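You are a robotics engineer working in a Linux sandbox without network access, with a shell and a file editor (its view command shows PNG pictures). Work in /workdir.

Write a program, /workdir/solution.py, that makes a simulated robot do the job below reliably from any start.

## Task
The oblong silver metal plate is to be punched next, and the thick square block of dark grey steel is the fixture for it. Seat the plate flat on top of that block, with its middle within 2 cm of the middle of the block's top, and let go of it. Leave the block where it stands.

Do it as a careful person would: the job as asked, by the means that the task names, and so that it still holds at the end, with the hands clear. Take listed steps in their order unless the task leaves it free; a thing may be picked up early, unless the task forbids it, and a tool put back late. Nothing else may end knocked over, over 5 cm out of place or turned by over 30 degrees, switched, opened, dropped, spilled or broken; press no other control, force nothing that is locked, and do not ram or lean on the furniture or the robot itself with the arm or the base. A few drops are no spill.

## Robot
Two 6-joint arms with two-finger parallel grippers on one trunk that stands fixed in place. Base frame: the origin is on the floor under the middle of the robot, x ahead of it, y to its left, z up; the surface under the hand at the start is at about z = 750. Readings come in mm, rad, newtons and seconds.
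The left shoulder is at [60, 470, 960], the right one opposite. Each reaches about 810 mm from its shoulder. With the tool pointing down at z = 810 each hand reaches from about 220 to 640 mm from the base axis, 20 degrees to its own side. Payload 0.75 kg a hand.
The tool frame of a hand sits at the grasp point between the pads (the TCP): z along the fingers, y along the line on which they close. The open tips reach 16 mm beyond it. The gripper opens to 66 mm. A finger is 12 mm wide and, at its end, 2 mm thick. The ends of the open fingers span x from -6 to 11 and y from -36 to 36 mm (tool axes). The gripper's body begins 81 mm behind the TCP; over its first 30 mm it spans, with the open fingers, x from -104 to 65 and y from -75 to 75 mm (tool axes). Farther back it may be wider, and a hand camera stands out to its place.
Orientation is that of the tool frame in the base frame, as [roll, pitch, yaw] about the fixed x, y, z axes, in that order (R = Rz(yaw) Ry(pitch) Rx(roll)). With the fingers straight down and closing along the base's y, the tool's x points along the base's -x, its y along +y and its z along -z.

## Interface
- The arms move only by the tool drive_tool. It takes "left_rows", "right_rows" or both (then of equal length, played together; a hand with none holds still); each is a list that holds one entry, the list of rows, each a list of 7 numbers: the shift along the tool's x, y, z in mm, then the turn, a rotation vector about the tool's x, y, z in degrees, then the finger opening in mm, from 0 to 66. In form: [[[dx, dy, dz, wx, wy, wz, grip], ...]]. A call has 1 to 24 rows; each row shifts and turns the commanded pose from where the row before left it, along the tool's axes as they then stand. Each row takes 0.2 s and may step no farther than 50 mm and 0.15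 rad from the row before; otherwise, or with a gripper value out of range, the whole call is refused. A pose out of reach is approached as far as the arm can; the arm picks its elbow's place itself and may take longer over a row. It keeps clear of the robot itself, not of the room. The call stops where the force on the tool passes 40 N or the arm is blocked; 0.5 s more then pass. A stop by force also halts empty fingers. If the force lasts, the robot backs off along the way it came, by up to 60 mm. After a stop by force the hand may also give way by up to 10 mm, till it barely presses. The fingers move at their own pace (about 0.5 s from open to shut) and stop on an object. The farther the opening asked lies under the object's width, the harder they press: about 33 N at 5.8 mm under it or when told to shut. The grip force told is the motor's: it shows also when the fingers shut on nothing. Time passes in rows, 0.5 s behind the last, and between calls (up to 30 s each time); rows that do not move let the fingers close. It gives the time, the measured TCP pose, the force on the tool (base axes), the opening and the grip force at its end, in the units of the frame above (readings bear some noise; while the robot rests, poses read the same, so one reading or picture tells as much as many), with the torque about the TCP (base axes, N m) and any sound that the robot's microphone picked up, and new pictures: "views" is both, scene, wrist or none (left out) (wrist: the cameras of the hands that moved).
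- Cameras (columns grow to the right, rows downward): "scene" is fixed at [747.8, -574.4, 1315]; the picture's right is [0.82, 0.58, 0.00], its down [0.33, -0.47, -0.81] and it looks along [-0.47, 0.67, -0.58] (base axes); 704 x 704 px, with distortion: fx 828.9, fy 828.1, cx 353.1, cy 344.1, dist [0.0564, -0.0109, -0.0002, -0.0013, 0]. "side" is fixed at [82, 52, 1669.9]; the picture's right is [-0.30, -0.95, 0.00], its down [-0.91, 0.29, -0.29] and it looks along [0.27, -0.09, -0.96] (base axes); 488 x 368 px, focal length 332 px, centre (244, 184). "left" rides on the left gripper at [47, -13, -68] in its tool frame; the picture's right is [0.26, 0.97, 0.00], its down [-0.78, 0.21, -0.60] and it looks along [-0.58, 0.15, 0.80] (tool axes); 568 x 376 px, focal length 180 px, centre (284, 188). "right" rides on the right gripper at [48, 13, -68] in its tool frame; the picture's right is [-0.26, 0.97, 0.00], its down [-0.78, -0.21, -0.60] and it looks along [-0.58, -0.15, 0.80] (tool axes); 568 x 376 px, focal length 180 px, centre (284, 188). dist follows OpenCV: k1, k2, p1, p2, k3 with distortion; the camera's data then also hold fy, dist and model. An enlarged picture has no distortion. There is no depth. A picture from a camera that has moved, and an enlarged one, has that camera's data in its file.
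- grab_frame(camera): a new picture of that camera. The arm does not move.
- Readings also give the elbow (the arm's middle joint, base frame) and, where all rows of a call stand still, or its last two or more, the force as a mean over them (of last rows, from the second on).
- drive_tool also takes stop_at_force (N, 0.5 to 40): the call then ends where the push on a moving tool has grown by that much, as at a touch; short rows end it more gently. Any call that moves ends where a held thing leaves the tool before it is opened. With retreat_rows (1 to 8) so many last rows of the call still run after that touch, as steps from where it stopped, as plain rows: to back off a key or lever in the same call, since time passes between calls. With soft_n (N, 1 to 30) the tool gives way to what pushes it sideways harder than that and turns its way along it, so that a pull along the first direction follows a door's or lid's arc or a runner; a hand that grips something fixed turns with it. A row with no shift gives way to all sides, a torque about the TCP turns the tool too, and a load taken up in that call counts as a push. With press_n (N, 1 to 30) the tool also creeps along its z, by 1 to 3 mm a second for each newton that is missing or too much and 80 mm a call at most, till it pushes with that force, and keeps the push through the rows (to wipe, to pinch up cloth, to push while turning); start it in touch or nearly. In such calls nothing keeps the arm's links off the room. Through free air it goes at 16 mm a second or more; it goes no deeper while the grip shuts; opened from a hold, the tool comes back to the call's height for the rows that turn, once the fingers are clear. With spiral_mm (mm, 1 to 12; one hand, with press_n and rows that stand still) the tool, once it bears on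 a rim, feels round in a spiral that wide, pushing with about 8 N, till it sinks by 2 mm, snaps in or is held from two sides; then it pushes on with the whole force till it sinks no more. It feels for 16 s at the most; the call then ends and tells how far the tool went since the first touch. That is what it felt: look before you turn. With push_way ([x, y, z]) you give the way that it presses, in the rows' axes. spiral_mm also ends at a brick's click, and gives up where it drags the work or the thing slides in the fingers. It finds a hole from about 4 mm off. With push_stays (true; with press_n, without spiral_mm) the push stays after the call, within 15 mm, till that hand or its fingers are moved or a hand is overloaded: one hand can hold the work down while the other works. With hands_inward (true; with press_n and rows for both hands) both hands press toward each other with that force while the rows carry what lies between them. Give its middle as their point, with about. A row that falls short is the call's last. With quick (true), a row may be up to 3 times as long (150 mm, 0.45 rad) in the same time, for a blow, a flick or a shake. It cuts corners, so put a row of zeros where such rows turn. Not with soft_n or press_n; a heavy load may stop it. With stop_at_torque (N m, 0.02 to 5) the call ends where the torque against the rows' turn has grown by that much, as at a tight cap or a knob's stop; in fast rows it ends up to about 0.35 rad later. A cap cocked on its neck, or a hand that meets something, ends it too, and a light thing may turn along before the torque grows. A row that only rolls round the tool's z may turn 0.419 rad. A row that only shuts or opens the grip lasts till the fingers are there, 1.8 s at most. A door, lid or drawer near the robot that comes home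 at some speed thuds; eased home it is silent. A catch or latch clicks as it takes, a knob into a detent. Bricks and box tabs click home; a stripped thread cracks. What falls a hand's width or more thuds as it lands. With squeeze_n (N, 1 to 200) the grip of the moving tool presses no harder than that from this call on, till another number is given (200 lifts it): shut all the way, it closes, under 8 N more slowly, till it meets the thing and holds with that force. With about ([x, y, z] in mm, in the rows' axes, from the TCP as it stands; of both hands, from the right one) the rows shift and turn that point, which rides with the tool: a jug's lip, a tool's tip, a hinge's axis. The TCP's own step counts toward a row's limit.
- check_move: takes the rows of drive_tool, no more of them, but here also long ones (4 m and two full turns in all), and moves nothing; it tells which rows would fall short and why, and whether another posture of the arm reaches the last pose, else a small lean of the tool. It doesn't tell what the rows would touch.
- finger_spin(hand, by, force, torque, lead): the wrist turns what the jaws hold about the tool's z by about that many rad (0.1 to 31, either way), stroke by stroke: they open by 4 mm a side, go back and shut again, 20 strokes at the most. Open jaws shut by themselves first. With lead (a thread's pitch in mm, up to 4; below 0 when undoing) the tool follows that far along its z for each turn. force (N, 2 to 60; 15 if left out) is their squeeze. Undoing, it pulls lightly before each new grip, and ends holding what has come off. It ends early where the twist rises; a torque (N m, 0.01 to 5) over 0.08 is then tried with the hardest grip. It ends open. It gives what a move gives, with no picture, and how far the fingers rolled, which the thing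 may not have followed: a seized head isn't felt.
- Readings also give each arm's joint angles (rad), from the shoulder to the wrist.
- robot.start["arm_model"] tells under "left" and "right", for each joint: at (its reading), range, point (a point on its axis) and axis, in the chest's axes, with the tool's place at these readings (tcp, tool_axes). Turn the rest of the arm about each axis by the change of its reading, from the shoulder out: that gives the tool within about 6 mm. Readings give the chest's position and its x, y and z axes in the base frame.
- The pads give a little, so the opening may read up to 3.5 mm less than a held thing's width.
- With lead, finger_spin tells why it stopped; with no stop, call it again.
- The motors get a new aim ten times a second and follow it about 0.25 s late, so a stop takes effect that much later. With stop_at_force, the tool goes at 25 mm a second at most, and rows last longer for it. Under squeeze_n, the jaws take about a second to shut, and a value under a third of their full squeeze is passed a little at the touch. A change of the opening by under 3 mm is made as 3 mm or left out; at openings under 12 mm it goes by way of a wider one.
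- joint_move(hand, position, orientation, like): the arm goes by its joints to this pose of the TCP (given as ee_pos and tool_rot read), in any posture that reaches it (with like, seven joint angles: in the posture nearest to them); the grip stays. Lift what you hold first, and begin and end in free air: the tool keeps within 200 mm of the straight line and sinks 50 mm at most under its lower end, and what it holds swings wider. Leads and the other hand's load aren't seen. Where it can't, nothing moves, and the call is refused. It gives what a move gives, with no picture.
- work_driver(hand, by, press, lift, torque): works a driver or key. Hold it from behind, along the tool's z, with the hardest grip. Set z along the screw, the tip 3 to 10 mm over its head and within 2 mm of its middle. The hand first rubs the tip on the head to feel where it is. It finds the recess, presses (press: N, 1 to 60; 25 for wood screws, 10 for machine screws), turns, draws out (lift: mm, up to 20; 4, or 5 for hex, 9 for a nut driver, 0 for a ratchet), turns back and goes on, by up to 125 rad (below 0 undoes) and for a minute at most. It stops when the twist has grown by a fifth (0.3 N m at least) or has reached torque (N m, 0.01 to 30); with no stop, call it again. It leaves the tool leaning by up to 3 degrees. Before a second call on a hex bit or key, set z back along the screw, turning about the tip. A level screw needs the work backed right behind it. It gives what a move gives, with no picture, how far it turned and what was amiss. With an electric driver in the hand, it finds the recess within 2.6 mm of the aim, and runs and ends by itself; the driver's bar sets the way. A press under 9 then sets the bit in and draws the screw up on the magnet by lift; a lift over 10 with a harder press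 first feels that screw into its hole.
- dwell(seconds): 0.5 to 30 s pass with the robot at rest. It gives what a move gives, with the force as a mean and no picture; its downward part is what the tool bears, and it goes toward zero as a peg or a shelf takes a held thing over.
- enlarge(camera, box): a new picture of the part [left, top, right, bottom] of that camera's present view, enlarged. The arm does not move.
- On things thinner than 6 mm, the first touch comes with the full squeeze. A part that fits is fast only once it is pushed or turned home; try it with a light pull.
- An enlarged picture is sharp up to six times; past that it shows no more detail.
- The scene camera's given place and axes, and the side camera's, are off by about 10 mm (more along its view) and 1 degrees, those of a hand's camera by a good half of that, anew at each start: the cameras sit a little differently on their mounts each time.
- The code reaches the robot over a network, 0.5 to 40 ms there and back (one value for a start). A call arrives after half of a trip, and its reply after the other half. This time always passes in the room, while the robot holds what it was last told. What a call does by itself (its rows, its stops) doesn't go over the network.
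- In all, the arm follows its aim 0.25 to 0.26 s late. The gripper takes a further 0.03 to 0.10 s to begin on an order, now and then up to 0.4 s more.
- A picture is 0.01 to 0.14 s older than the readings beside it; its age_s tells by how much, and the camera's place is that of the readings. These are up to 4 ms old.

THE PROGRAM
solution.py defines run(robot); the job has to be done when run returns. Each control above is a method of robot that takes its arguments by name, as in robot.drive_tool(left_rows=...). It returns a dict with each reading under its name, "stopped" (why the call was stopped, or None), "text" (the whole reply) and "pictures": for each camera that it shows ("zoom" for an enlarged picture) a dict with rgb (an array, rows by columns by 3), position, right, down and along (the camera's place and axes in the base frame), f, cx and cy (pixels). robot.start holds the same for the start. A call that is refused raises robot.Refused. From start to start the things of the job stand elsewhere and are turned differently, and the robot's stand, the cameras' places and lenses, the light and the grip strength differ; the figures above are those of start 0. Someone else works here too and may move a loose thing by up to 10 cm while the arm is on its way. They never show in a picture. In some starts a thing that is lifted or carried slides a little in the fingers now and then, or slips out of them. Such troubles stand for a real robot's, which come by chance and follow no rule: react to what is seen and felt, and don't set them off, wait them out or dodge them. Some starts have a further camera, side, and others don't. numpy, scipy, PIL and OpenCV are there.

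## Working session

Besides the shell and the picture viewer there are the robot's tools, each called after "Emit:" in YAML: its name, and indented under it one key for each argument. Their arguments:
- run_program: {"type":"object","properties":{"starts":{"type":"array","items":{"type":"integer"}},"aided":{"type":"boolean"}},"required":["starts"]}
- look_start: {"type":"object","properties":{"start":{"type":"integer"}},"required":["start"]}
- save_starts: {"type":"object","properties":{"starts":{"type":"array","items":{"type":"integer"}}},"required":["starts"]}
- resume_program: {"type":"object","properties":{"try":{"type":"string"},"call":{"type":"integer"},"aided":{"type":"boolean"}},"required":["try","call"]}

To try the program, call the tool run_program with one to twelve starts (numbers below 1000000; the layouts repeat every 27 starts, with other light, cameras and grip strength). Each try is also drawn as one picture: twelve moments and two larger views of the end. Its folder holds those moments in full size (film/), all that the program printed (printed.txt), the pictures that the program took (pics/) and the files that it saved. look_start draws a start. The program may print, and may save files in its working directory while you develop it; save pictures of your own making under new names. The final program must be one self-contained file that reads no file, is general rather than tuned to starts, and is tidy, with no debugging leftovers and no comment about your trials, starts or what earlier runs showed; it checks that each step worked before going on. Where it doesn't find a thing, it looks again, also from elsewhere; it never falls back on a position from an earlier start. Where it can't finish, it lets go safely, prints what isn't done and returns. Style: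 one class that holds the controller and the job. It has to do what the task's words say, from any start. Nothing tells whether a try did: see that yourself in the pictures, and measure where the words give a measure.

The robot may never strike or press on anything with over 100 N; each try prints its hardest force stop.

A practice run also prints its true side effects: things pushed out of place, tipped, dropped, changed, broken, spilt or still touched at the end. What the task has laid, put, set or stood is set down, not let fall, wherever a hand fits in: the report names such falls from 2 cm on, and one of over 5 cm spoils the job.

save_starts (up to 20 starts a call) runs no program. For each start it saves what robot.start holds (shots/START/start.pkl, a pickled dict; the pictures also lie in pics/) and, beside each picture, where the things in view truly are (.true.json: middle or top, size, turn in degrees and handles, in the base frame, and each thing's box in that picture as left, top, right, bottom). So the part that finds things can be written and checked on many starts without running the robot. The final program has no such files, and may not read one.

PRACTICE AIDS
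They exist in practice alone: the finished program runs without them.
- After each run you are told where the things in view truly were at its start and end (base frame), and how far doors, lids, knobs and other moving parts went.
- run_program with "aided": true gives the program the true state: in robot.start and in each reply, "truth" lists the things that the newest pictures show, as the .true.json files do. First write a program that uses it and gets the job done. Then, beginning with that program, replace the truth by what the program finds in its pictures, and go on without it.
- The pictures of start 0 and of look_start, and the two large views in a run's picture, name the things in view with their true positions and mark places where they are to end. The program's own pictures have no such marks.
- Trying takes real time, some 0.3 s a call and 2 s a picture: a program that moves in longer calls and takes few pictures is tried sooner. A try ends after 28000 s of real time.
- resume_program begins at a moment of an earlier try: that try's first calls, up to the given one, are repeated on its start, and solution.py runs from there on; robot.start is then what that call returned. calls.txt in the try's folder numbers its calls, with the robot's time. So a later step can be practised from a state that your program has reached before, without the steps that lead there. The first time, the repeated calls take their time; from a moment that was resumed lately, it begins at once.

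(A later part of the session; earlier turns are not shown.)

Emit:
run_program:
  starts: [43,50,57,61,62,67,71,54]
  aided: true

```text
start 43: the program ran to its end; ended at 232 s after 268 calls; force stops 0; side effects: none; picture: runs/038_start43/film.png
truly, at the start (base frame, mm): oblong blank backup plate middle [583.0, -148.0, 753.0], turned 143.0 degrees; punching block seat top [312.0, 35.0, 767.0], turned -179.0 degrees; steel punching block middle [312.0, 35.0, 760.0], turned 91.0 degrees; touchscreen wallet side button middle [481.0, -207.0, 757.0], slid to -0.0 (shut 0.0, open 0.0); black touchscreen wallet middle [516.0, -237.0, 756.0], turned -169.0 degrees; round power plug middle [509.0, -335.0, 755.0], turned 90.0 degrees; laminated guide board middle [507.0, 230.0, 752.0], turned 180.0 degrees; orange opening pick middle [527.0, -204.0, 751.0], turned 176.0 degrees; clear usb dongle middle [558.0, -177.0, 755.0], turned 68.0 degrees; red display wedge middle [444.0, -85.0, 759.0], turned 180.0 degrees; handwritten note card middle [595.0, -229.0, 751.0], turned -176.0 degrees; grey node computer middle [637.0, 242.0, 772.0], turned 178.0 degrees; round power lead middle [622.0, -381.0, 753.0]; cased miner middle [640.0, -12.0, 772.0], turned -165.0 degrees; cased miner fan middle [661.0, -6.0, 784.0], turned to 0.0 degrees (shut 0.0, open 360.0); wallet down key middle [670.0, -250.0, 766.0], slid to -0.0 (shut 0.0, open 1.0)
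truly, at the end (base frame, mm): oblong blank backup plate middle [314.0, 39.0, 770.0], turned -179.0 degrees; punching block seat top [314.0, 39.0, 767.0], turned -179.0 degrees; automatic centre punch middle [533.0, 495.0, 758.0], turned 180.0 degrees; white charging plug middle [511.0, -535.0, 754.0], turned 90.0 degrees; chip card reader middle [500.0, -616.0, 771.0], turned 180.0 degrees; round power plug middle [509.0, -335.0, 755.0], turned 90.0 degrees; microfibre cloth middle [316.0, 669.0, 753.0], its own corners [[145.0, 833.0, 753.0], [154.0, 509.0, 754.0], [477.0, 512.0, 754.0], [468.0, 835.0, 755.0]], 100% lying open; white charging lead middle [622.0, -490.0, 753.0]; rubber stamp middle [460.0, -730.0, 790.0], turned -90.0 degrees; grey plate tray middle [640.0, 435.0, 757.0], turned 180.0 degrees; round power lead middle [622.0, -381.0, 753.0]; spare washer middle [640.0, 534.0, 754.0], turned -112.0 degrees; yellow washer tray middle [640.0, 550.0, 757.0], turned 180.0 degrees; spare washer middle [640.0, 566.0, 754.0], turned -163.0 degrees; black touchscreen wallet middle [516.0, -237.0, 756.0], turned -169.0 degrees; laminated guide board middle [507.0, 230.0, 752.0], turned 180.0 degrees
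truly, parts that move: touchscreen wallet side button slides from 0 (shut) to 0 (open) mm: -0 at the start, -0 to -0 on the way, -0 at the end; cased miner fan turns from 0 (shut) to 360 (open) degrees: 0 at the start, 0 to 0 on the way, 0 at the end; wallet down key slides from 0 (shut) to 1 (open) mm: -0 at the start, -0 to -0 on the way, -0 at the end; wallet on key slides from 0 (shut) to 1 (open) mm: -0 at the start, -0 to -0 on the way, -0 at the end; wallet ok key slides from 0 (shut) to 1 (open) mm: -0 at the start, -0 to -0 on the way, -0 at the end; wallet f key slides from 0 (shut) to 1 (open) mm: -0 at the start, -0 to -0 on the way, -0 at the end; wallet delete key slides from 0 (shut) to 1 (open) mm: -0 at the start, -0 to -0 on the way, -0 at the end; wallet up key slides from 0 (shut) to 1 (open) mm: -0 at the start, -0 to -0 on the way, -0 at the end
The plate is seated in the block.
calls 268 time 231.7

start 50: the program ran to its end; ended at 237 s after 224 calls; force stops 0; side effects: none; picture: runs/038_start50/film.png
truly, at the start (base frame, mm): oblong blank backup plate middle [633.0, -148.0, 753.0], turned 143.0 degrees; punching block seat top [316.0, -6.0, 767.0], turned 84.0 degrees; steel punching block middle [316.0, -6.0, 760.0], turned -6.0 degrees; round power plug middle [559.0, -335.0, 755.0], turned 90.0 degrees; black touchscreen wallet middle [566.0, -237.0, 756.0], turned -169.0 degrees; orange opening pick middle [577.0, -204.0, 751.0], turned 176.0 degrees; red display wedge middle [494.0, -85.0, 759.0], turned 180.0 degrees; clear usb dongle middle [608.0, -177.0, 755.0], turned 68.0 degrees; handwritten note card middle [645.0, -229.0, 751.0], turned -176.0 degrees; laminated guide board middle [557.0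, 230.0, 752.0], turned 180.0 degrees; white charging plug middle [561.0, -535.0, 754.0], turned 90.0 degrees; round power lead middle [672.0, -381.0, 753.0]; wallet down key middle [720.0, -250.0, 766.0], slid to -0.0 (shut 0.0, open 1.0); wallet ok key middle [720.0, -239.0, 766.0], slid to -0.0 (shut 0.0, open 1.0); wallet on key middle [719.0, -229.0, 766.0], slid to -0.0 (shut 0.0, open 1.0); wallet up key middle [731.0, -249.0, 766.0], slid to -0.0 (shut 0.0, open 1.0)
truly, at the end (base frame, mm): oblong blank backup plate middle [317.0, -4.0, 770.0], turned -5.0 degrees; punching block seat top [318.0, -4.0, 767.0], turned 85.0 degrees; white charging plug middle [561.0, -535.0, 754.0], turned 90.0 degrees; chip card reader middle [550.0, -616.0, 771.0], turned 180.0 degrees; automatic centre punch middle [583.0, 495.0, 758.0], turned 180.0 degrees; microfibre cloth middle [366.0, 669.0, 753.0], its own corners [[195.0, 833.0, 753.0], [204.0, 509.0, 754.0], [527.0, 512.0, 754.0], [518.0, 835.0, 755.0]], 100% lying open; round power plug middle [559.0, -335.0, 755.0], turned 90.0 degrees; rubber stamp middle [510.0, -730.0, 790.0], turned -90.0 degrees; white charging lead middle [672.0, -490.0, 753.0]; spare washer middle [659.0, 534.0, 754.0], turned -95.0 degrees; round power lead middle [672.0, -381.0, 753.0]; spare washer middle [659.0, 566.0, 754.0], turned -146.0 degrees; black touchscreen wallet middle [566.0, -237.0, 756.0], turned -169.0 degrees; laminated guide board middle [557.0, 230.0, 752.0], turned 180.0 degrees; grey plate tray middle [690.0, 435.0, 757.0], turned 180.0 degrees; teal chip card middle [670.0, -630.0, 753.0], turned 180.0 degrees
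truly, parts that move: wallet down key slides from 0 (shut) to 1 (open) mm: -0 at the start, -0 to -0 on the way, -0 at the end; wallet ok key slides from 0 (shut) to 1 (open) mm: -0 at the start, -0 to -0 on the way, -0 at the end; wallet on key slides from 0 (shut) to 1 (open) mm: -0 at the start, -0 to -0 on the way, -0 at the end; wallet up key slides from 0 (shut) to 1 (open) mm: -0 at the start, -0 to -0 on the way, -0 at the end; wallet f key slides from 0 (shut) to 1 (open) mm: -0 at the start, -0 to -0 on the way, -0 at the end; wallet delete key slides from 0 (shut) to 1 (open) mm: -0 at the start, -0 to -0 on the way, -0 at the end; wallet e key slides from 0 (shut) to 1 (open) mm: -0 at the start, -0 to -0 on the way, -0 at the end; wallet zero key slides from 0 (shut) to 1 (open) mm: -0 at the start, -0 to -0 on the way, -0 at the end
Setback: the arm was stopped: stopped in row 1 (right hand): the held thing left the tool; the commanded pose is now the measured one.
Setback: the block is not seen where it was.
Setback: the plate is not seen where it was.
Setback: the plate is not seen where it was.
Setback: the arm was stopped: stopped in row 14 (right hand): the held thing left the tool; the commanded pose is now the measured one.
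The plate is seated in the block.
calls 224 time 236.6

start 57: the program ran to its end; ended at 257 s after 245 calls; force stops 0; side effects: none; picture: runs/038_start57/film.png
truly, at the start (base frame, mm): oblong blank backup plate middle [583.0, -98.0, 753.0], turned 143.0 degrees; punching block seat top [314.0, 145.0, 767.0], turned 110.0 degrees; steel punching block middle [314.0, 145.0, 760.0], turned 20.0 degrees; laminated guide board middle [507.0, 280.0, 752.0], turned 180.0 degrees; red display wedge middle [444.0, -35.0, 759.0], turned 180.0 degrees; touchscreen wallet side button middle [481.0, -157.0, 757.0], slid to -0.0 (shut 0.0, open 0.0); black touchscreen wallet middle [516.0, -187.0, 756.0], turned -169.0 degrees; orange opening pick middle [527.0, -154.0, 751.0], turned 176.0 degrees; clear usb dongle middle [558.0, -127.0, 755.0], turned 68.0 degrees; grey node computer middle [637.0, 292.0, 772.0], turned 178.0 degrees; cased miner middle [640.0, 38.0, 772.0], turned -165.0 degrees; cased miner fan middle [661.0, 44.0, 784.0], turned to 0.0 degrees (shut 0.0, open 360.0); round power plug middle [509.0, -285.0, 755.0], turned 90.0 degrees; handwritten note card middle [595.0, -179.0, 751.0], turned -176.0 degrees; black computer lid middle [718.0, 180.0, 774.0], turned -180.0 degrees; black mini computer middle [718.0, 180.0, 762.0], turned -180.0 degrees
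truly, at the end (base frame, mm): oblong blank backup plate middle [317.0, 146.0, 770.0], turned -70.0 degrees; punching block seat top [317.0, 147.0, 767.0], turned 110.0 degrees; white charging plug middle [511.0, -485.0, 754.0], turned 90.0 degrees; chip card reader middle [500.0, -566.0, 771.0], turned 180.0 degrees; automatic centre punch middle [533.0, 545.0, 758.0], turned 180.0 degrees; rubber stamp middle [460.0, -680.0, 790.0], turned -90.0 degrees; laminated guide board middle [507.0, 280.0, 752.0], turned 180.0 degrees; round power plug middle [509.0, -285.0, 755.0], turned 90.0 degrees; white charging lead middle [622.0, -440.0, 753.0]; grey plate tray middle [640.0, 485.0, 757.0], turned 180.0 degrees; spare washer middle [609.0, 584.0, 754.0], turned -95.0 degrees; teal chip card middle [620.0, -580.0, 753.0], turned 180.0 degrees; blue card tray middle [620.0, -580.0, 756.0], turned 180.0 degrees; spare washer middle [609.0, 616.0, 754.0], turned -146.0 degrees; spray bottle trigger middle [210.0, -788.0, 975.0], turned to -0.0 degrees (shut 0.0, open 20.0); spare washer middle [640.0, 584.0, 754.0], turned -112.0 degrees
truly, parts that move: touchscreen wallet side button slides from 0 (shut) to 0 (open) mm: -0 at the start, -0 to -0 on the way, -0 at the end; cased miner fan turns from 0 (shut) to 360 (open) degrees: 0 at the start, 0 to 0 on the way, 0 at the end; cased miner reset button slides from 0 (shut) to 1 (open) mm: -0 at the start, -0 to -0 on the way, -0 at the end; centre punch tip slides from 0 (shut) to 12 (open) mm: -0 at the start, -0 to -0 on the way, -0 at the end; wallet on key slides from 0 (shut) to 1 (open) mm: -0 at the start, -0 to -0 on the way, -0 at the end; wallet ok key slides from 0 (shut) to 1 (open) mm: -0 at the start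, -0 to -0 on the way, -0 at the end; wallet f key slides from 0 (shut) to 1 (open) mm: -0 at the start, -0 to -0 on the way, -0 at the end; wallet down key slides from 0 (shut) to 1 (open) mm: -0 at the start, -0 to -0 on the way, -0 at the end
Setback: the arm was stopped: stopped in row 1 (right hand): the held thing left the tool; the commanded pose is now the measured one.
Setback: the arm was stopped: stopped in row 7 (right hand): the held thing left the tool; the commanded pose is now the measured one.
Setback: the arm was stopped: stopped in row 6 (right hand): the held thing left the tool; the commanded pose is now the measured one.
The plate is seated in the block.
calls 245 time 256.5

start 61: the program ran to its end; ended at 270 s after 291 calls; force stops 0; side effects: none; picture: runs/038_start61/film.png
truly, at the start (base frame, mm): oblong blank backup plate middle [583.0, -48.0, 753.0], turned 143.0 degrees; punching block seat top [339.0, 137.0, 767.0], turned 41.0 degrees; red display wedge middle [444.0, 15.0, 759.0], turned 180.0 degrees; steel punching block middle [339.0, 137.0, 760.0], turned -49.0 degrees; touchscreen wallet side button middle [481.0, -107.0, 757.0], slid to -0.0 (shut 0.0, open 0.0); black touchscreen wallet middle [516.0, -137.0, 756.0], turned -169.0 degrees; orange opening pick middle [527.0, -104.0, 751.0], turned 176.0 degrees; laminated guide board middle [507.0, 330.0, 752.0], turned 180.0 degrees; round power plug middle [509.0, -235.0, 755.0], turned 90.0 degrees; clear usb dongle middle [558.0, -77.0, 755.0], turned 68.0 degrees; handwritten note card middle [595.0, -129.0, 751.0], turned -176.0 degrees; grey node computer middle [637.0, 342.0, 772.0], turned 178.0 degrees; cased miner middle [640.0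, 88.0, 772.0], turned -165.0 degrees; cased miner fan middle [661.0, 94.0, 784.0], turned to 0.0 degrees (shut 0.0, open 360.0); wallet on key middle [669.0, -129.0, 766.0], slid to -0.0 (shut 0.0, open 1.0); wallet ok key middle [670.0, -139.0, 766.0], slid to -0.0 (shut 0.0, open 1.0)
truly, at the end (base frame, mm): oblong blank backup plate middle [353.0, 119.0, 770.0], turned 128.0 degrees; punching block seat top [353.0, 120.0, 767.0], turned 38.0 degrees; chip card reader middle [500.0, -516.0, 771.0], turned 180.0 degrees; white charging plug middle [511.0, -435.0, 754.0], turned 90.0 degrees; rubber stamp middle [460.0, -630.0, 790.0], turned -90.0 degrees; automatic centre punch middle [533.0, 595.0, 758.0], turned 180.0 degrees; laminated guide board middle [507.0, 330.0, 752.0], turned 180.0 degrees; spray bottle trigger middle [210.0, -738.0, 975.0], turned to -0.0 degrees (shut 0.0, open 20.0); grey plate tray middle [640.0, 535.0, 757.0], turned 180.0 degrees; grey node computer middle [637.0, 342.0, 772.0], turned 178.0 degrees; teal chip card middle [620.0, -530.0, 753.0], turned 180.0 degrees; blue card tray middle [620.0, -530.0, 756.0], turned 180.0 degrees; spare washer middle [609.0, 634.0, 754.0], turned -95.0 degrees; white charging lead middle [622.0, -390.0, 753.0]; spare washer middle [609.0, 666.0, 754.0], turned -146.0 degrees; spare washer middle [640.0, 634.0, 754.0], turned -112.0 degrees
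truly, parts that move: touchscreen wallet side button slides from 0 (shut) to 0 (open) mm: -0 at the start, -0 to -0 on the way, -0 at the end; cased miner fan turns from 0 (shut) to 360 (open) degrees: 0 at the start, 0 to 0 on the way, 0 at the end; wallet on key slides from 0 (shut) to 1 (open) mm: -0 at the start, -0 to -0 on the way, -0 at the end; wallet ok key slides from 0 (shut) to 1 (open) mm: -0 at the start, -0 to -0 on the way, -0 at the end; cased miner reset button slides from 0 (shut) to 1 (open) mm: -0 at the start, -0 to -0 on the way, -0 at the end; wallet down key slides from 0 (shut) to 1 (open) mm: -0 at the start, -0 to -0 on the way, -0 at the end; wallet f key slides from 0 (shut) to 1 (open) mm: -0 at the start, -0 to -0 on the way, -0 at the end; wallet delete key slides from 0 (shut) to 1 (open) mm: -0 at the start, -0 to -0 on the way, -0 at the end
Setback: the plate does not lie flat in the pocket.
The plate is seated in the block.
calls 291 time 270.3

start 62: the program ran to its end; ended at 41 s after 49 calls; force stops 0; side effects: plate blank is still touched; picture: runs/038_start62/film.png
truly, at the start (base frame, mm): oblong blank backup plate middle [583.0, -48.0, 753.0], turned 143.0 degrees; punching block seat top [244.0, 152.0, 767.0], turned -117.0 degrees; touchscreen wallet side button middle [481.0, -107.0, 757.0], slid to -0.0 (shut 0.0, open 0.0); black touchscreen wallet middle [516.0, -137.0, 756.0], turned -169.0 degrees; orange opening pick middle [527.0, -104.0, 751.0], turned 176.0 degrees; red display wedge middle [444.0, 15.0, 759.0], turned 180.0 degrees; round power plug middle [509.0, -235.0, 755.0], turned 90.0 degrees; clear usb dongle middle [558.0, -77.0, 755.0], turned 68.0 degrees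; steel punching block middle [244.0, 152.0, 760.0], turned 153.0 degrees; handwritten note card middle [595.0, -129.0, 751.0], turned -176.0 degrees; laminated guide board middle [507.0, 330.0, 752.0], turned 180.0 degrees; signer select button middle [659.0, -39.0, 769.0], slid to -0.0 (shut 0.0, open 0.0); round power lead middle [622.0, -281.0, 753.0]; clear keypad wallet middle [684.0, -158.0, 759.0], turned -178.0 degrees; plain washer middle [678.0, -88.0, 752.0], turned 180.0 degrees; blue signer board middle [682.0, -39.0, 759.0], turned 179.0 degrees
truly, at the end (base frame, mm): oblong blank backup plate middle [595.0, -40.0, 796.0], turned 143.0 degrees; punching block seat top [244.0, 152.0, 767.0], turned -117.0 degrees; clear usb dongle middle [558.0, -77.0, 755.0], turned 68.0 degrees; signer select button middle [659.0, -39.0, 769.0], slid to -0.0 (shut 0.0, open 0.0); handwritten note card middle [595.0, -129.0, 751.0], turned -176.0 degrees; blue signer board middle [682.0, -39.0, 759.0], turned 179.0 degrees; orange opening pick middle [527.0, -104.0, 751.0], turned 176.0 degrees; plain washer middle [678.0, -88.0, 752.0], turned 180.0 degrees; signer a key middle [705.0, -46.0, 767.0], slid to -0.0 (shut 0.0, open 0.0); wallet on key middle [669.0, -129.0, 766.0], slid to -0.0 (shut 0.0, open 1.0); wallet f key middle [680.0, -128.0, 766.0], slid to -0.0 (shut 0.0, open 1.0); black touchscreen wallet middle [516.0, -137.0, 756.0], turned -169.0 degrees; wallet ok key middle [670.0, -139.0, 766.0], slid to -0.0 (shut 0.0, open 1.0); grey signer memory card middle [710.0, -40.0, 755.0], turned 89.0 degrees; wallet delete key middle [680.0, -139.0, 766.0], slid to -0.0 (shut 0.0, open 1.0); wallet e key middle [691.0, -128.0, 766.0], slid to -0.0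 (shut 0.0, open 1.0)
truly, parts that move: touchscreen wallet side button slides from 0 (shut) to 0 (open) mm: -0 at the start, -0 to -0 on the way, -0 at the end; signer select button slides from 0 (shut) to 0 (open) mm: -0 at the start, -0 to -0 on the way, -0 at the end; cased miner fan turns from 0 (shut) to 360 (open) degrees: 0 at the start, 0 to 0 on the way, 0 at the end; wallet on key slides from 0 (shut) to 1 (open) mm: -0 at the start, -0 to -0 on the way, -0 at the end; wallet ok key slides from 0 (shut) to 1 (open) mm: -0 at the start, -0 to -0 on the way, -0 at the end; wallet down key slides from 0 (shut) to 1 (open) mm: -0 at the start, -0 to -0 on the way, -0 at the end; wallet f key slides from 0 (shut) to 1 (open) mm: -0 at the start, -0 to -0 on the way, -0 at the end; wallet delete key slides from 0 (shut) to 1 (open) mm: -0 at the start, -0 to -0 on the way, -0 at the end
Setback: a pose is out of reach.
Setback: a pose is out of reach.
Setback: a pose is out of reach.
Setback: a pose is out of reach.
Setback: a pose is out of reach.
Setback: a pose is out of reach.
Setback: a pose is out of reach.
Setback: a pose is out of reach.
Setback: a pose is out of reach.
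Setback: a pose is out of reach.
Setback: a pose is out of reach.
Setback: a pose is out of reach.
Setback: a pose is out of reach.
Setback: a pose is out of reach.
Setback: a pose is out of reach.
Not done: the plate is not seated flat in the block.
Not done: the hand is not clear of the work.
calls 49 time 38.5

start 67: the program ran to its end; ended at 131 s after 133 calls; force stops 0; side effects: none; picture: runs/038_start67/film.png
truly, at the start (base frame, mm): oblong blank backup plate middle [583.0, -98.0, 753.0], turned 143.0 degrees; punching block seat top [344.0, 147.0, 767.0], turned 44.0 degrees; steel punching block middle [344.0, 147.0, 760.0], turned -46.0 degrees; laminated guide board middle [507.0, 280.0, 752.0], turned 180.0 degrees; red display wedge middle [444.0, -35.0, 759.0], turned 180.0 degrees; touchscreen wallet side button middle [481.0, -157.0, 757.0], slid to -0.0 (shut 0.0, open 0.0); black touchscreen wallet middle [516.0, -187.0, 756.0], turned -169.0 degrees; orange opening pick middle [527.0, -154.0, 751.0], turned 176.0 degrees; clear usb dongle middle [558.0, -127.0, 755.0], turned 68.0 degrees; grey node computer middle [637.0, 292.0, 772.0], turned 178.0 degrees; round power plug middle [509.0, -285.0, 755.0], turned 90.0 degrees; handwritten note card middle [595.0, -179.0, 751.0], turned -176.0 degrees; cased miner middle [640.0, 38.0, 772.0], turned -165.0 degrees; cased miner fan middle [661.0, 44.0, 784.0], turned to 0.0 degrees (shut 0.0, open 360.0); black computer lid middle [718.0, 180.0, 774.0], turned -180.0 degrees; black mini computer middle [718.0, 180.0, 762.0], turned -180.0 degrees
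truly, at the end (base frame, mm): oblong blank backup plate middle [346.0, 144.0, 770.0], turned -136.0 degrees; punching block seat top [346.0, 144.0, 767.0], turned 44.0 degrees; white charging plug middle [511.0, -485.0, 754.0], turned 90.0 degrees; centre punch tip middle [473.0, 545.0, 758.0], slid to -0.0 (shut 0.0, open 12.0); chip card reader middle [500.0, -566.0, 771.0], turned 180.0 degrees; automatic centre punch middle [533.0, 545.0, 758.0], turned 180.0 degrees; rubber stamp middle [460.0, -680.0, 790.0], turned -90.0 degrees; round power plug middle [509.0, -285.0, 755.0], turned 90.0 degrees; laminated guide board middle [507.0, 280.0, 752.0], turned 180.0 degrees; white charging lead middle [622.0, -440.0, 753.0]; teal chip card middle [620.0, -580.0, 753.0], turned 180.0 degrees; blue card tray middle [620.0, -580.0, 756.0], turned 180.0 degrees; grey plate tray middle [640.0, 485.0, 757.0], turned 180.0 degrees; microfibre cloth middle [316.0, 719.0, 753.0], its own corners [[145.0, 883.0, 753.0], [154.0, 559.0, 754.0], [477.0, 562.0, 754.0], [468.0, 885.0, 755.0]], 100% lying open; round power lead middle [622.0, -331.0, 753.0]; spray bottle trigger middle [210.0, -788.0, 975.0], turned to -0.0 degrees (shut 0.0, open 20.0)
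truly, parts that move: touchscreen wallet side button slides from 0 (shut) to 0 (open) mm: -0 at the start, -0 to -0 on the way, -0 at the end; cased miner fan turns from 0 (shut) to 360 (open) degrees: 0 at the start, 0 to 0 on the way, 0 at the end; centre punch tip slides from 0 (shut) to 12 (open) mm: -0 at the start, -0 to -0 on the way, -0 at the end; wallet on key slides from 0 (shut) to 1 (open) mm: -0 at the start, -0 to -0 on the way, -0 at the end; wallet ok key slides from 0 (shut) to 1 (open) mm: -0 at the start, -0 to -0 on the way, -0 at the end; wallet f key slides from 0 (shut) to 1 (open) mm: -0 at the start, -0 to -0 on the way, -0 at the end; wallet down key slides from 0 (shut) to 1 (open) mm: -0 at the start, -0 to -0 on the way, -0 at the end; wallet delete key slides from 0 (shut) to 1 (open) mm: -0 at the start, -0 to -0 on the way, -0 at the end
The plate is seated in the block.
calls 133 time 131.1

start 71: the program ran to its end; ended at 84 s after 75 calls; force stops 0; side effects: none; picture: runs/038_start71/film.png
truly, at the start (base frame, mm): oblong blank backup plate middle [482.0, 343.0, 753.0], turned -172.0 degrees; punching block seat top [252.0, 151.0, 767.0], turned 34.0 degrees; steel punching block middle [252.0, 151.0, 760.0], turned -56.0 degrees; cased miner fan middle [436.0, 499.0, 784.0], turned to 0.0 degrees (shut 0.0, open 360.0); cased miner middle [426.0, 479.0, 772.0], turned -120.0 degrees; black computer lid middle [380.0, 635.0, 774.0], turned -135.0 degrees; red display wedge middle [338.0, 289.0, 759.0], turned -135.0 degrees; bare miner board fan middle [473.0, 597.0, 779.0], turned to 0.0 degrees (shut 0.0, open 360.0); black mini computer middle [380.0, 635.0, 762.0], turned -135.0 degrees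; bare miner board middle [459.0, 582.0, 769.0], turned -122.0 degrees; grey node computer middle [244.0, 657.0, 772.0], turned -137.0 degrees; laminated guide board middle [161.0, 557.0, 752.0], turned -135.0 degrees; black touchscreen wallet middle [497.0, 233.0, 756.0], turned -124.0 degrees; black server memory card middle [410.0, 665.0, 755.0], turned 135.0 degrees; orange opening pick middle [481.0, 264.0, 751.0], turned -139.0 degrees; blue signer board middle [545.0, 420.0, 759.0], turned -136.0 degrees
truly, at the end (base frame, mm): oblong blank backup plate middle [253.0, 150.0, 770.0], turned 124.0 degrees; punching block seat top [252.0, 151.0, 767.0], turned 34.0 degrees; cased miner fan middle [436.0, 499.0, 784.0], turned to 0.0 degrees (shut 0.0, open 360.0); cased miner middle [426.0, 479.0, 772.0], turned -120.0 degrees; bare miner board fan middle [473.0, 597.0, 779.0], turned to 0.0 degrees (shut 0.0, open 360.0); bare miner board middle [459.0, 582.0, 769.0], turned -122.0 degrees; black computer lid middle [380.0, 635.0, 774.0], turned -135.0 degrees; black mini computer middle [380.0, 635.0, 762.0], turned -135.0 degrees; blue signer board middle [545.0, 420.0, 759.0], turned -136.0 degrees; water can cap middle [656.0, 584.0, 926.0], turned -114.0 degrees; white chip card middle [540.0, 538.0, 751.0], turned -126.0 degrees; grey signer memory card middle [566.0, 439.0, 755.0], turned 134.0 degrees; clear usb dongle middle [484.0, 305.0, 755.0], turned 114.0 degrees; black server memory card middle [410.0, 665.0, 755.0], turned 135.0 degrees; red display wedge middle [338.0, 289.0, 759.0], turned -135.0 degrees; stamped washer middle [580.0, 472.0, 752.0], turned -115.0 degrees
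truly, parts that move: cased miner fan turns from 0 (shut) to 360 (open) degrees: 0 at the start, 0 to 0 on the way, 0 at the end; bare miner board fan turns from 0 (shut) to 360 (open) degrees: 0 at the start, 0 to 0 on the way, 0 at the end; signer select button slides from 0 (shut) to 0 (open) mm: -0 at the start, -0 to -0 on the way, -0 at the end; wallet on key slides from 0 (shut) to 1 (open) mm: -0 at the start, -0 to -0 on the way, -0 at the end; spray bottle trigger turns from 0 (shut) to 20 (open) degrees: -0 at the start, -0 to -0 on the way, -0 at the end; wallet ok key slides from 0 (shut) to 1 (open) mm: -0 at the start, -0 to -0 on the way, -0 at the end; wallet f key slides from 0 (shut) to 1 (open) mm: -0 at the start, -0 to -0 on the way, -0 at the end; wallet delete key slides from 0 (shut) to 1 (open) mm: -0 at the start, -0 to -0 on the way, -0 at the end
The plate is seated in the block.
calls 75 time 83.5

start 54: the program ran to its end; ended at 606 s after 658 calls; force stops 0; side effects: wedge was pushed out of place; picture: runs/038_start54/film.png
truly, at the start (base frame, mm): oblong blank backup plate middle [583.0, -148.0, 753.0], turned 143.0 degrees; punching block seat top [259.0, 98.0, 767.0], turned -58.0 degrees; spray bottle trigger middle [210.0, -838.0, 975.0], turned to -0.0 degrees (shut 0.0, open 20.0); spray bottle middle [210.0, -875.0, 885.0], turned -90.0 degrees; rubber stamp middle [460.0, -730.0, 790.0], turned -90.0 degrees; sponge middle [340.0, -875.0, 766.0]; ink pad middle [463.0, -865.0, 759.0], turned -90.0 degrees; chip card reader middle [500.0, -616.0, 771.0], turned 180.0 degrees; steel punching block middle [259.0, 98.0, 760.0], turned -148.0 degrees; ink pad lid middle [537.0, -865.0,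 753.0], turned to 180.0 degrees (shut 0.0, open 180.0); white charging plug middle [511.0, -535.0, 754.0], turned 90.0 degrees; laminated guide board middle [507.0, 230.0, 752.0], turned 180.0 degrees; voucher card middle [615.0, -760.0, 751.0], turned 180.0 degrees; red display wedge middle [444.0, -85.0, 759.0], turned 180.0 degrees; teal chip card middle [620.0, -630.0, 753.0], turned 180.0 degrees; blue card tray middle [620.0, -630.0, 756.0], turned 180.0 degrees
truly, at the end (base frame, mm): oblong blank backup plate middle [389.0, -7.0, 752.0], turned 0.0 degrees; punching block seat top [259.0, 98.0, 767.0], turned -58.0 degrees; white charging plug middle [511.0, -535.0, 754.0], turned 90.0 degrees; automatic centre punch middle [533.0, 495.0, 758.0], turned 180.0 degrees; chip card reader middle [500.0, -616.0, 771.0], turned 180.0 degrees; round power plug middle [509.0, -335.0, 755.0], turned 90.0 degrees; microfibre cloth middle [316.0, 669.0, 753.0], its own corners [[145.0, 833.0, 753.0], [154.0, 509.0, 754.0], [477.0, 512.0, 754.0], [468.0, 835.0, 755.0]], 100% lying open; white charging lead middle [622.0, -490.0, 753.0]; round power lead middle [622.0, -381.0, 753.0]; rubber stamp middle [460.0, -730.0, 790.0], turned -90.0 degrees; grey plate tray middle [640.0, 435.0, 757.0], turned 180.0 degrees; yellow washer tray middle [640.0, 550.0, 757.0], turned 180.0 degrees; black touchscreen wallet middle [518.0, -236.0, 756.0], turned -170.0 degrees; laminated guide board middle [507.0, 230.0, 752.0], turned 180.0 degrees; teal chip card middle [620.0, -630.0, 753.0], turned 180.0 degrees; blue card tray middle [620.0, -630.0, 756.0], turned 180.0 degrees
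truly, parts that move: spray bottle trigger turns from 0 (shut) to 20 (open) degrees: -0 at the start, -0 to -0 on the way, -0 at the end; ink pad lid turns from 0 (shut) to 180 (open) degrees: 180 at the start, 180 to 180 on the way, 180 at the end; touchscreen wallet side button slides from 0 (shut) to 0 (open) mm: -0 at the start, -0 to -0 on the way, -0 at the end; wallet down key slides from 0 (shut) to 1 (open) mm: -0 at the start, -0 to -0 on the way, -0 at the end; wallet ok key slides from 0 (shut) to 1 (open) mm: -0 at the start, -0 to -0 on the way, -0 at the end; wallet on key slides from 0 (shut) to 1 (open) mm: -0 at the start, -0 to -0 on the way, -0 at the end; wallet up key slides from 0 (shut) to 1 (open) mm: -0 at the start, -0 to -0 on the way, -0 at the end; wallet delete key slides from 0 (shut) to 1 (open) mm: -0 at the start, -0 to -0 on the way, -0 at the end
Setback: the plate did not come down over the pocket.
Setback: the block is not seen where it was.
Setback: the plate did not come down over the pocket.
Setback: the arm was stopped: stopped in row 8 (right hand): the held thing left the tool; the commanded pose is now the measured one.
Setback: the plate did not come down over the pocket.
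Setback: the arm was stopped: stopped in row 17 (right hand): the held thing left the tool; the commanded pose is now the measured one.
Setback: the arm was stopped: stopped in row 1 (right hand): the held thing left the tool; the commanded pose is now the measured one.
Setback: the arm was stopped: stopped in row 14 (right hand): the held thing left the tool; the commanded pose is now the measured one.
Setback: the plate did not come down over the pocket.
Not done: the plate is not seated flat in the block.
calls 658 time 606.1
```

```bash
cd /workdir; grep -v '^ *free' runs/038_start62/trace.txt | cut -c1-190 | head -50; echo; grep -v '^ *free' runs/038_start54/trace.txt | cut -c1-215 | sed -n 1,75p
```

```text
[0 0s] == locate plate right
  see#2 scene plate P [588.1 -36.1 737.7] [142.8   0.6   0.1] TRUE [583.0, -48.0, 753.0] 143.0 0 B [244.0, 152.0] 153.0
[2 0s] == locate block right
  see#4 scene block B [249.2 164.3 751.6] [63.1  0.1 -0.7] TRUE [583.0, -48.0, 753.0] 143.0 0 B [244.0, 152.0] 153.0
  move [ 395.  470. 1001.] lean 0 miss [-0.6  0.4 -3. ] [-0.7  0.3 -0. ] push 4.8 F [-6.8, -1.3, 0.0]
[5 9s] == inspect block right
  move [225. 116. 873.] lean 30 miss [-0.2 -1.1 -5.9] [-0.8 -0.8 -0. ] push 4.9 F [-4.4, -18.9, 1.8]
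  see#8 right block B [250.3 144.1 761.4] [64.2  0.5 -0.6] TRUE [583.0, -48.0, 753.0] 143.0 0 B [244.0, 152.0] 153.0
[8 13s] == inspect plate right
  move [550. -86. 853.] lean 35 miss [-4.6  0.5 -4.9] [0.7 1.5 0.1] push 5.6 F [-15.2, -10.2, 3.7]
  see#11 right plate P [587.9 -54.2 750.8] [143.8   0.2   0.4] TRUE [583.0, -48.0, 753.0] 143.0 0 B [244.0, 152.0] 153.0
  fingers [ 5.4 -4.4 -0.4] 0.55 singles [ 5.2 -4.4 -0.2] 0.40 [ 5.4 -4.4 -0.8] 0.74 [ 5.4 -4.4 -0.4] 0.51
[11 18s] == pick right
  grip 56.0 56.0 0.1
  move [ 548. -101.  852.] lean 35 miss [ 2.2  2.1 -8.2] [-0.3  0.2 -0.1] push -9.0 F [18.2, 12.6, -6.9]
  see#14 right plate P [587.6 -54.2 750.9] [143.8   0.2   0.5] TRUE [583.0, -48.0, 753.0] 143.0 0 B [244.0, 152.0] 153.0
  move [566. -76. 807.] lean 35 miss [ 3.2 -1.7  8.3] [ 0.2 -0.5 -0. ] push 4.9 F [-17.3, -13.6, 4.1]
  see#16 right plate P [588.4 -54.4 751.3] [143.7   0.2   0.4] TRUE [583.0, -48.0, 753.0] 143.0 0 B [244.0, 152.0] 153.0
  move [582. -55. 780.] lean 35 miss [-0.6 -1.4 -0.8] [-0.1  0.  -0.1] push 4.1 F [-21.2, -15.4, 4.8]
  see#18 right plate P [588.3 -55.1 751.7] [143.8   0.2   0.5] TRUE [583.0, -48.0, 753.0] 143.0 0 B [244.0, 152.0] 153.0
  creep 8 False left [ 0.1 -1.5 -0. ] [-0.2  0.1 -0.1] F [5.6, 4.6, 3.1]
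  creep 4 True left [ 0.2  0.2 -6. ] [-0.   0.4  0. ] F [-14.9, -9.9, 9.8]
  grip 0 39.4 32.8
  see#34 right plate P [598.4 -47.1 790.4] [144.2   1.1  -2.5] tip [-4.7  0.2 -3. ] TRUE [594.0, -41.0, 792.0] 143.0 3 B [244.0, 152.0] 153.0
[34 38s] == carry right
[34 38s] == set_aside right
Setback: a pose is out of reach.
[35 38s] == set_aside right
Setback: a pose is out of reach.
[36 38s] == set_aside right
Setback: a pose is out of reach.
[37 38s] == set_aside right
Setback: a pose is out of reach.
[38 38s] == set_aside right
Setback: a pose is out of reach.
[39 38s] == set_aside right
Setback: a pose is out of reach.
[40 38s] == set_aside right
Setback: a pose is out of reach.
[41 38s] == set_aside right
Setback: a pose is out of reach.
[42 38s] == set_aside right
Setback: a pose is out of reach.
[43 38s] == set_aside right
Setback: a pose is out of reach.
[44 38s] == set_aside right
Setback: a pose is out of reach.
[45 38s] == set_aside right
Setback: a pose is out of reach.
[46 38s] == withdraw right

[0 0s] == locate plate right
  see#2 scene plate P [ 580.4 -160.5  727.6] [142.6   0.9   0.4] TRUE [583.0, -148.0, 753.0] 143.0 0 B [259.0, 98.0] -148.0
[2 0s] == locate block right
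  see#4 scene block NONE at [277.6  73.7 770. ] TRUE [583.0, -148.0, 753.0] 143.0 0 B [259.0, 98.0] -148.0
  see#5 scene block B [ 542.2 -258.1  768.9] [11.9  4.5  0.4] TRUE [583.0, -148.0, 753.0] 143.0 0 B [259.0, 98.0] -148.0
  move [ 395.  470. 1001.] lean 0 miss [-2.4 -1.9 -3. ] [-0.9  0.8 -0.1] push 5.4 F [-10.9, -0.9, -2.3]
[6 10s] == inspect block right
  move [ 518. -263.  883.] lean 15 miss [-1.4 -6.  -8.1] [-1.4  0.6  0.2] push 4.8 F [-14.1, -7.9, 0.9]
  see#10 right block NONE at [ 582.7 -292.6  770. ] TRUE [583.0, -148.0, 753.0] 143.0 0 B [259.0, 98.0] -148.0
  see#11 right block NONE at [ 535.3 -299.3  770. ] TRUE [583.0, -148.0, 753.0] 143.0 0 B [259.0, 98.0] -148.0
  see#12 right block NONE at [ 600.7 -291.1  770. ] TRUE [583.0, -148.0, 753.0] 143.0 0 B [259.0, 98.0] -148.0
  see#13 right block NONE at [ 494.2 -400.6  770. ] TRUE [583.0, -148.0, 753.0] 143.0 0 B [259.0, 98.0] -148.0
  see#14 right block B [ 545.3 -227.8  752.5] [11.3 -1.1 -3.1] TRUE [583.0, -148.0, 753.0] 143.0 0 B [259.0, 98.0] -148.0
[14 16s] == inspect plate right
  move [ 559. -188.  866.] lean 20 miss [ 1.8  1.4 -1.2] [-0.1  0.3 -0.4] push 3.6 F [-20.6, -10.6, -0.6]
  see#17 right plate P [ 586.4 -143.2  755.5] [143.3   0.8  -0.4] TRUE [583.0, -148.0, 753.0] 143.0 0 B [259.0, 98.0] -148.0
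  fingers [ 1.  -0.2 -1.8] 0.55 singles [ 1.  -0.2 -2.2] 0.68 [ 1.  -0.2 -1.4] 0.51 [ 1.  -0.2 -1.8] 0.47
[17 20s] == pick right
  grip 56.0 55.9 0.1
  move [ 562. -173.  865.] lean 20 miss [-1.9 -1.1 -1.4] [-0.1 -0.2  0.1] push 5.4 F [-18.6, -11.3, 1.6]
  see#20 right plate P [ 586.5 -143.   755.7] [143.3   0.8  -0.5] TRUE [583.0, -148.0, 753.0] 143.0 0 B [259.0, 98.0] -148.0
  move [ 574. -158.  813.] lean 20 miss [ 1.   1.5 -0.2] [-0.3  0.2  0.2] push 6.0 F [-19.5, -12.0, 4.3]
  see#22 right plate P [ 585.1 -143.2  756.2] [143.4   0.8  -0.5] TRUE [583.0, -148.0, 753.0] 143.0 0 B [259.0, 98.0] -148.0
  move [ 583. -146.  782.] lean 20 miss [-0.3  0.1  1.1] [ 0.3  0.1 -0.1] push 5.2 F [-20.8, -12.2, 4.8]
  see#24 right plate P [ 584.7 -143.1  756.2] [143.4   0.8  -0.5] TRUE [583.0, -148.0, 753.0] 143.0 0 B [259.0, 98.0] -148.0
  creep 7 False left [ 0.9  0.2 -0.6] [ 0.3 -0.1 -0. ] F [-8.1, -5.0, 5.3]
  creep 11 True left [-1.1 -0.  -5.6] [ 0.   0.3 -0.4] F [-8.3, -4.5, 9.4]
  grip 0 39.6 25.7
  see#46 right plate P [ 598.  -137.8  798.1] [143.1   2.4  -4. ] tip [-2.9  0.3 -2.6] TRUE [597.0, -143.0, 794.0] 143.0 4 B [259.0, 98.0] -148.0
[46 44s] == carry right
  move [ 534. -227.  799.] lean 16 miss [-0.  -1.5 -7.8] [-0.6 -0.1  0.1] push -8.8 F [19.8, 10.4, -7.7]
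  see#48 right block B [ 543.8 -228.5  756.6] [11.2 -1.8 -6.5] rel [-7.9 -1.5 21.7] [0.8 6.8 2.9] tip [-2.8  0.3 -2.6] TRUE [532.0, -233.0, 774.0] 101.0 7 B [259.0, 98.0] -148.0
[48 48s] == lower right
  move [ 536. -226.  786.] lean 17 miss [0.5 0.8 7.9] [ 0.3 -0.2 -0.1] push 4.6 F [-16.5, -10.4, 3.6]
  see#50 right block B [ 556.  -226.4  754. ] [11.9  3.2 -6.2] rel [-18.8   0.5  26.4] [-1.3  0.8  0.2] tip [-2.8  0.3 -2.5] TRUE [536.0, -230.0, 777.0] 100.0 8 B [259.0, 98.0] -148.0
  creep 14 True left [ 0.2  0.4 -6.9] [-0.5  1.   0.1] F [-7.1, -2.5, 7.4]
  see#65 right block P [ 553.7 -226.   771.6] [102.    5.7   5.9] tip [-2.8  0.3 -2.5] TRUE [551.0, -229.0, 768.0] 101.0 9 B [259.0, 98.0] -148.0
  creep 9 True left [-0.6  0.4 -6.2] [-0.6  1.1 -0.1] F [-16.5, -9.7, 8.4]
  see#75 right block B [ 562.7 -226.6  755. ] [12.1  6.2  0.2] rel [-9.3  2.1 13.3] [ 0.1 -6.1 -5.4] tip [-2.9  0.3 -2.4] TRUE [552.0, -229.0, 766.0] 102.0 5 B [259.0, 98.0] -148.0
  creep 5 True left [ -0.   -0.7 -14.6] [-2.4  6.1 -0. ] F [-21.0, -8.8, 7.8]
  see#81 right block B [ 560.5 -229.5  756.4] [ 7.7 10.2  3.4] rel [-1.5  3.8 10.9] [ 4.9 -4.6 -2.8] tip [-2.9  0.2 -2.4] TRUE [558.0, -228.0, 765.0] 102.0 7 B [259.0, 98.0] -148.0
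Setback: the plate did not come down over the pocket.
[83 72s] == set_aside right
  move [400.   1. 808.] lean 11 miss [ 1.9 -2.4 -3.3] [-0.5 -0.2  0.2] push 3.6 F [-20.3, -25.5, 1.3]
  move [394.   2. 779.] lean 11 miss [1.  2.7 1. ] [ 0.3 -0.5  0.2] push 3.5 F [4.9, 5.1, 3.7]
  creep 11 True left [ -0.7   0.6 -24.8] [ 0.4 -0.4 -0.1] F [4.6, 2.9, 9.1]
  grip 48.0 47.4 0.1
[101 90s] == inspect block right
  move [ 537. -233.  882.] lean 15 miss [-3.7 -0.1 -7.8] [ 0.3  1.4 -0.1] push -8.0 F [19.7, 10.4, -3.0]
  see#105 right block B [605.6 -69.9 785.5] [-1.7 -3.7 -4. ] TRUE [387.0, -3.0, 752.0] -180.0 0 B [259.0, 98.0] -148.0
[105 97s] == inspect plate right
  move [387. -22. 867.] lean 15 miss [ 2.5 -1.3  3.5] [-0.4 -1.  -0.3] push 4.0 F [-13.6, -17.9, -0.5]
  see#109 right plate P [387.8   4.2 754. ] [-179.5    0.9   -0.1] TRUE [387.0, -3.0, 752.0] -180.0 0 B [259.0, 98.0] -148.0
  fingers [ 1.  -0.2 -1.6] 0.51 singles [ 1.  -0.2 -1.4] 0.51 [ 1.  -0.2 -1.8] 0.47 [ 1.  -0.2 -1.6] 0.47 [ 1.  -0.2 -1.6] 0.62
[109 104s] == pick right
  grip 56.0 55.9 0.0
  move [386. -24. 866.] lean 15 miss [-1.7  0.3 -5.9] [-0.2  0.5  0.2] push -6.8 F [16.8, 19.8, -2.1]
  see#112 right plate P [387.5   4.5 754. ] [-179.5    0.8   -0.1] TRUE [387.0, -3.0, 752.0] -180.0 0 B [259.0, 98.0] -148.0
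  move [387.  -9. 813.] lean 15 miss [2.7 0.2 6.9] [ 0.4 -0.2 -0.5] push 5.2 F [-12.0, -15.1, 3.3]
  see#114 right plate P [386.6   4.1 754.5] [-179.5    0.8   -0.1] TRUE [387.0, -3.0, 752.0] -180.0 0 B [259.0, 98.0] -148.0
  move [386.   2. 780.] lean 15 miss [ 1.2 -1.7 -0.5] [-0.2 -0.3  0.4] push 5.9 F [-12.1, -16.5, 5.4]
  see#116 right plate P [386.2   3.9 754.7] [-179.4    0.8   -0.1] TRUE [387.0, -3.0, 752.0] -180.0 0 B [259.0, 98.0] -148.0
  creep 6 False left [-1.1 -0.  -1.3] [0.1 0.1 0. ] F [-2.1, -4.5, 4.9]
  creep 5 True left [-0.7 -0.5 -5.8] [0.  0.  0.1] F [-3.4, -4.7, 10.1]
  grip 0 39.6 25.2
  see#131 right plate P [396.7  15.1 792.9] [-179.6    3.1   -3. ] tip [-2.2  0.3 -2.8] TRUE [398.0, 8.0, 790.0] 180.0 4 B [259.0, 98.0] -148.0
[131 123s] == carry right
[131 123s] == set_aside right
  move [ 308. -115.  809.] lean 13 miss [-0.1  1.2 -2.9] [-0.1 -0.2 -0.1] push -9.4 F [4.9, 9.7, -8.4]
  move [ 310. -117.  779.] lean 13 miss [0.2 1.7 4.3] [ 0.4 -0.2  0. ] push 4.5 F [0.9, 3.5, 4.6]
  creep 11 True left [ -0.8  -1.  -25.8] [-0.4  0.1 -0.1] F [-0.4, 2.5, 8.9]
  grip 48.0 47.4 0.1
[150 143s] == inspect block right
  move [545. -68. 867.] lean 35 miss [-0.6 -1.6 -5.7] [-0.6  0.9  0.2] push 4.7 F [-17.4, -18.5, 1.6]
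  see#153 right block NONE at [ 523.9 -234.3  770. ] TRUE [311.0, -124.0, 752.0] 89.0 0 B [259.0, 98.0] -148.0
```

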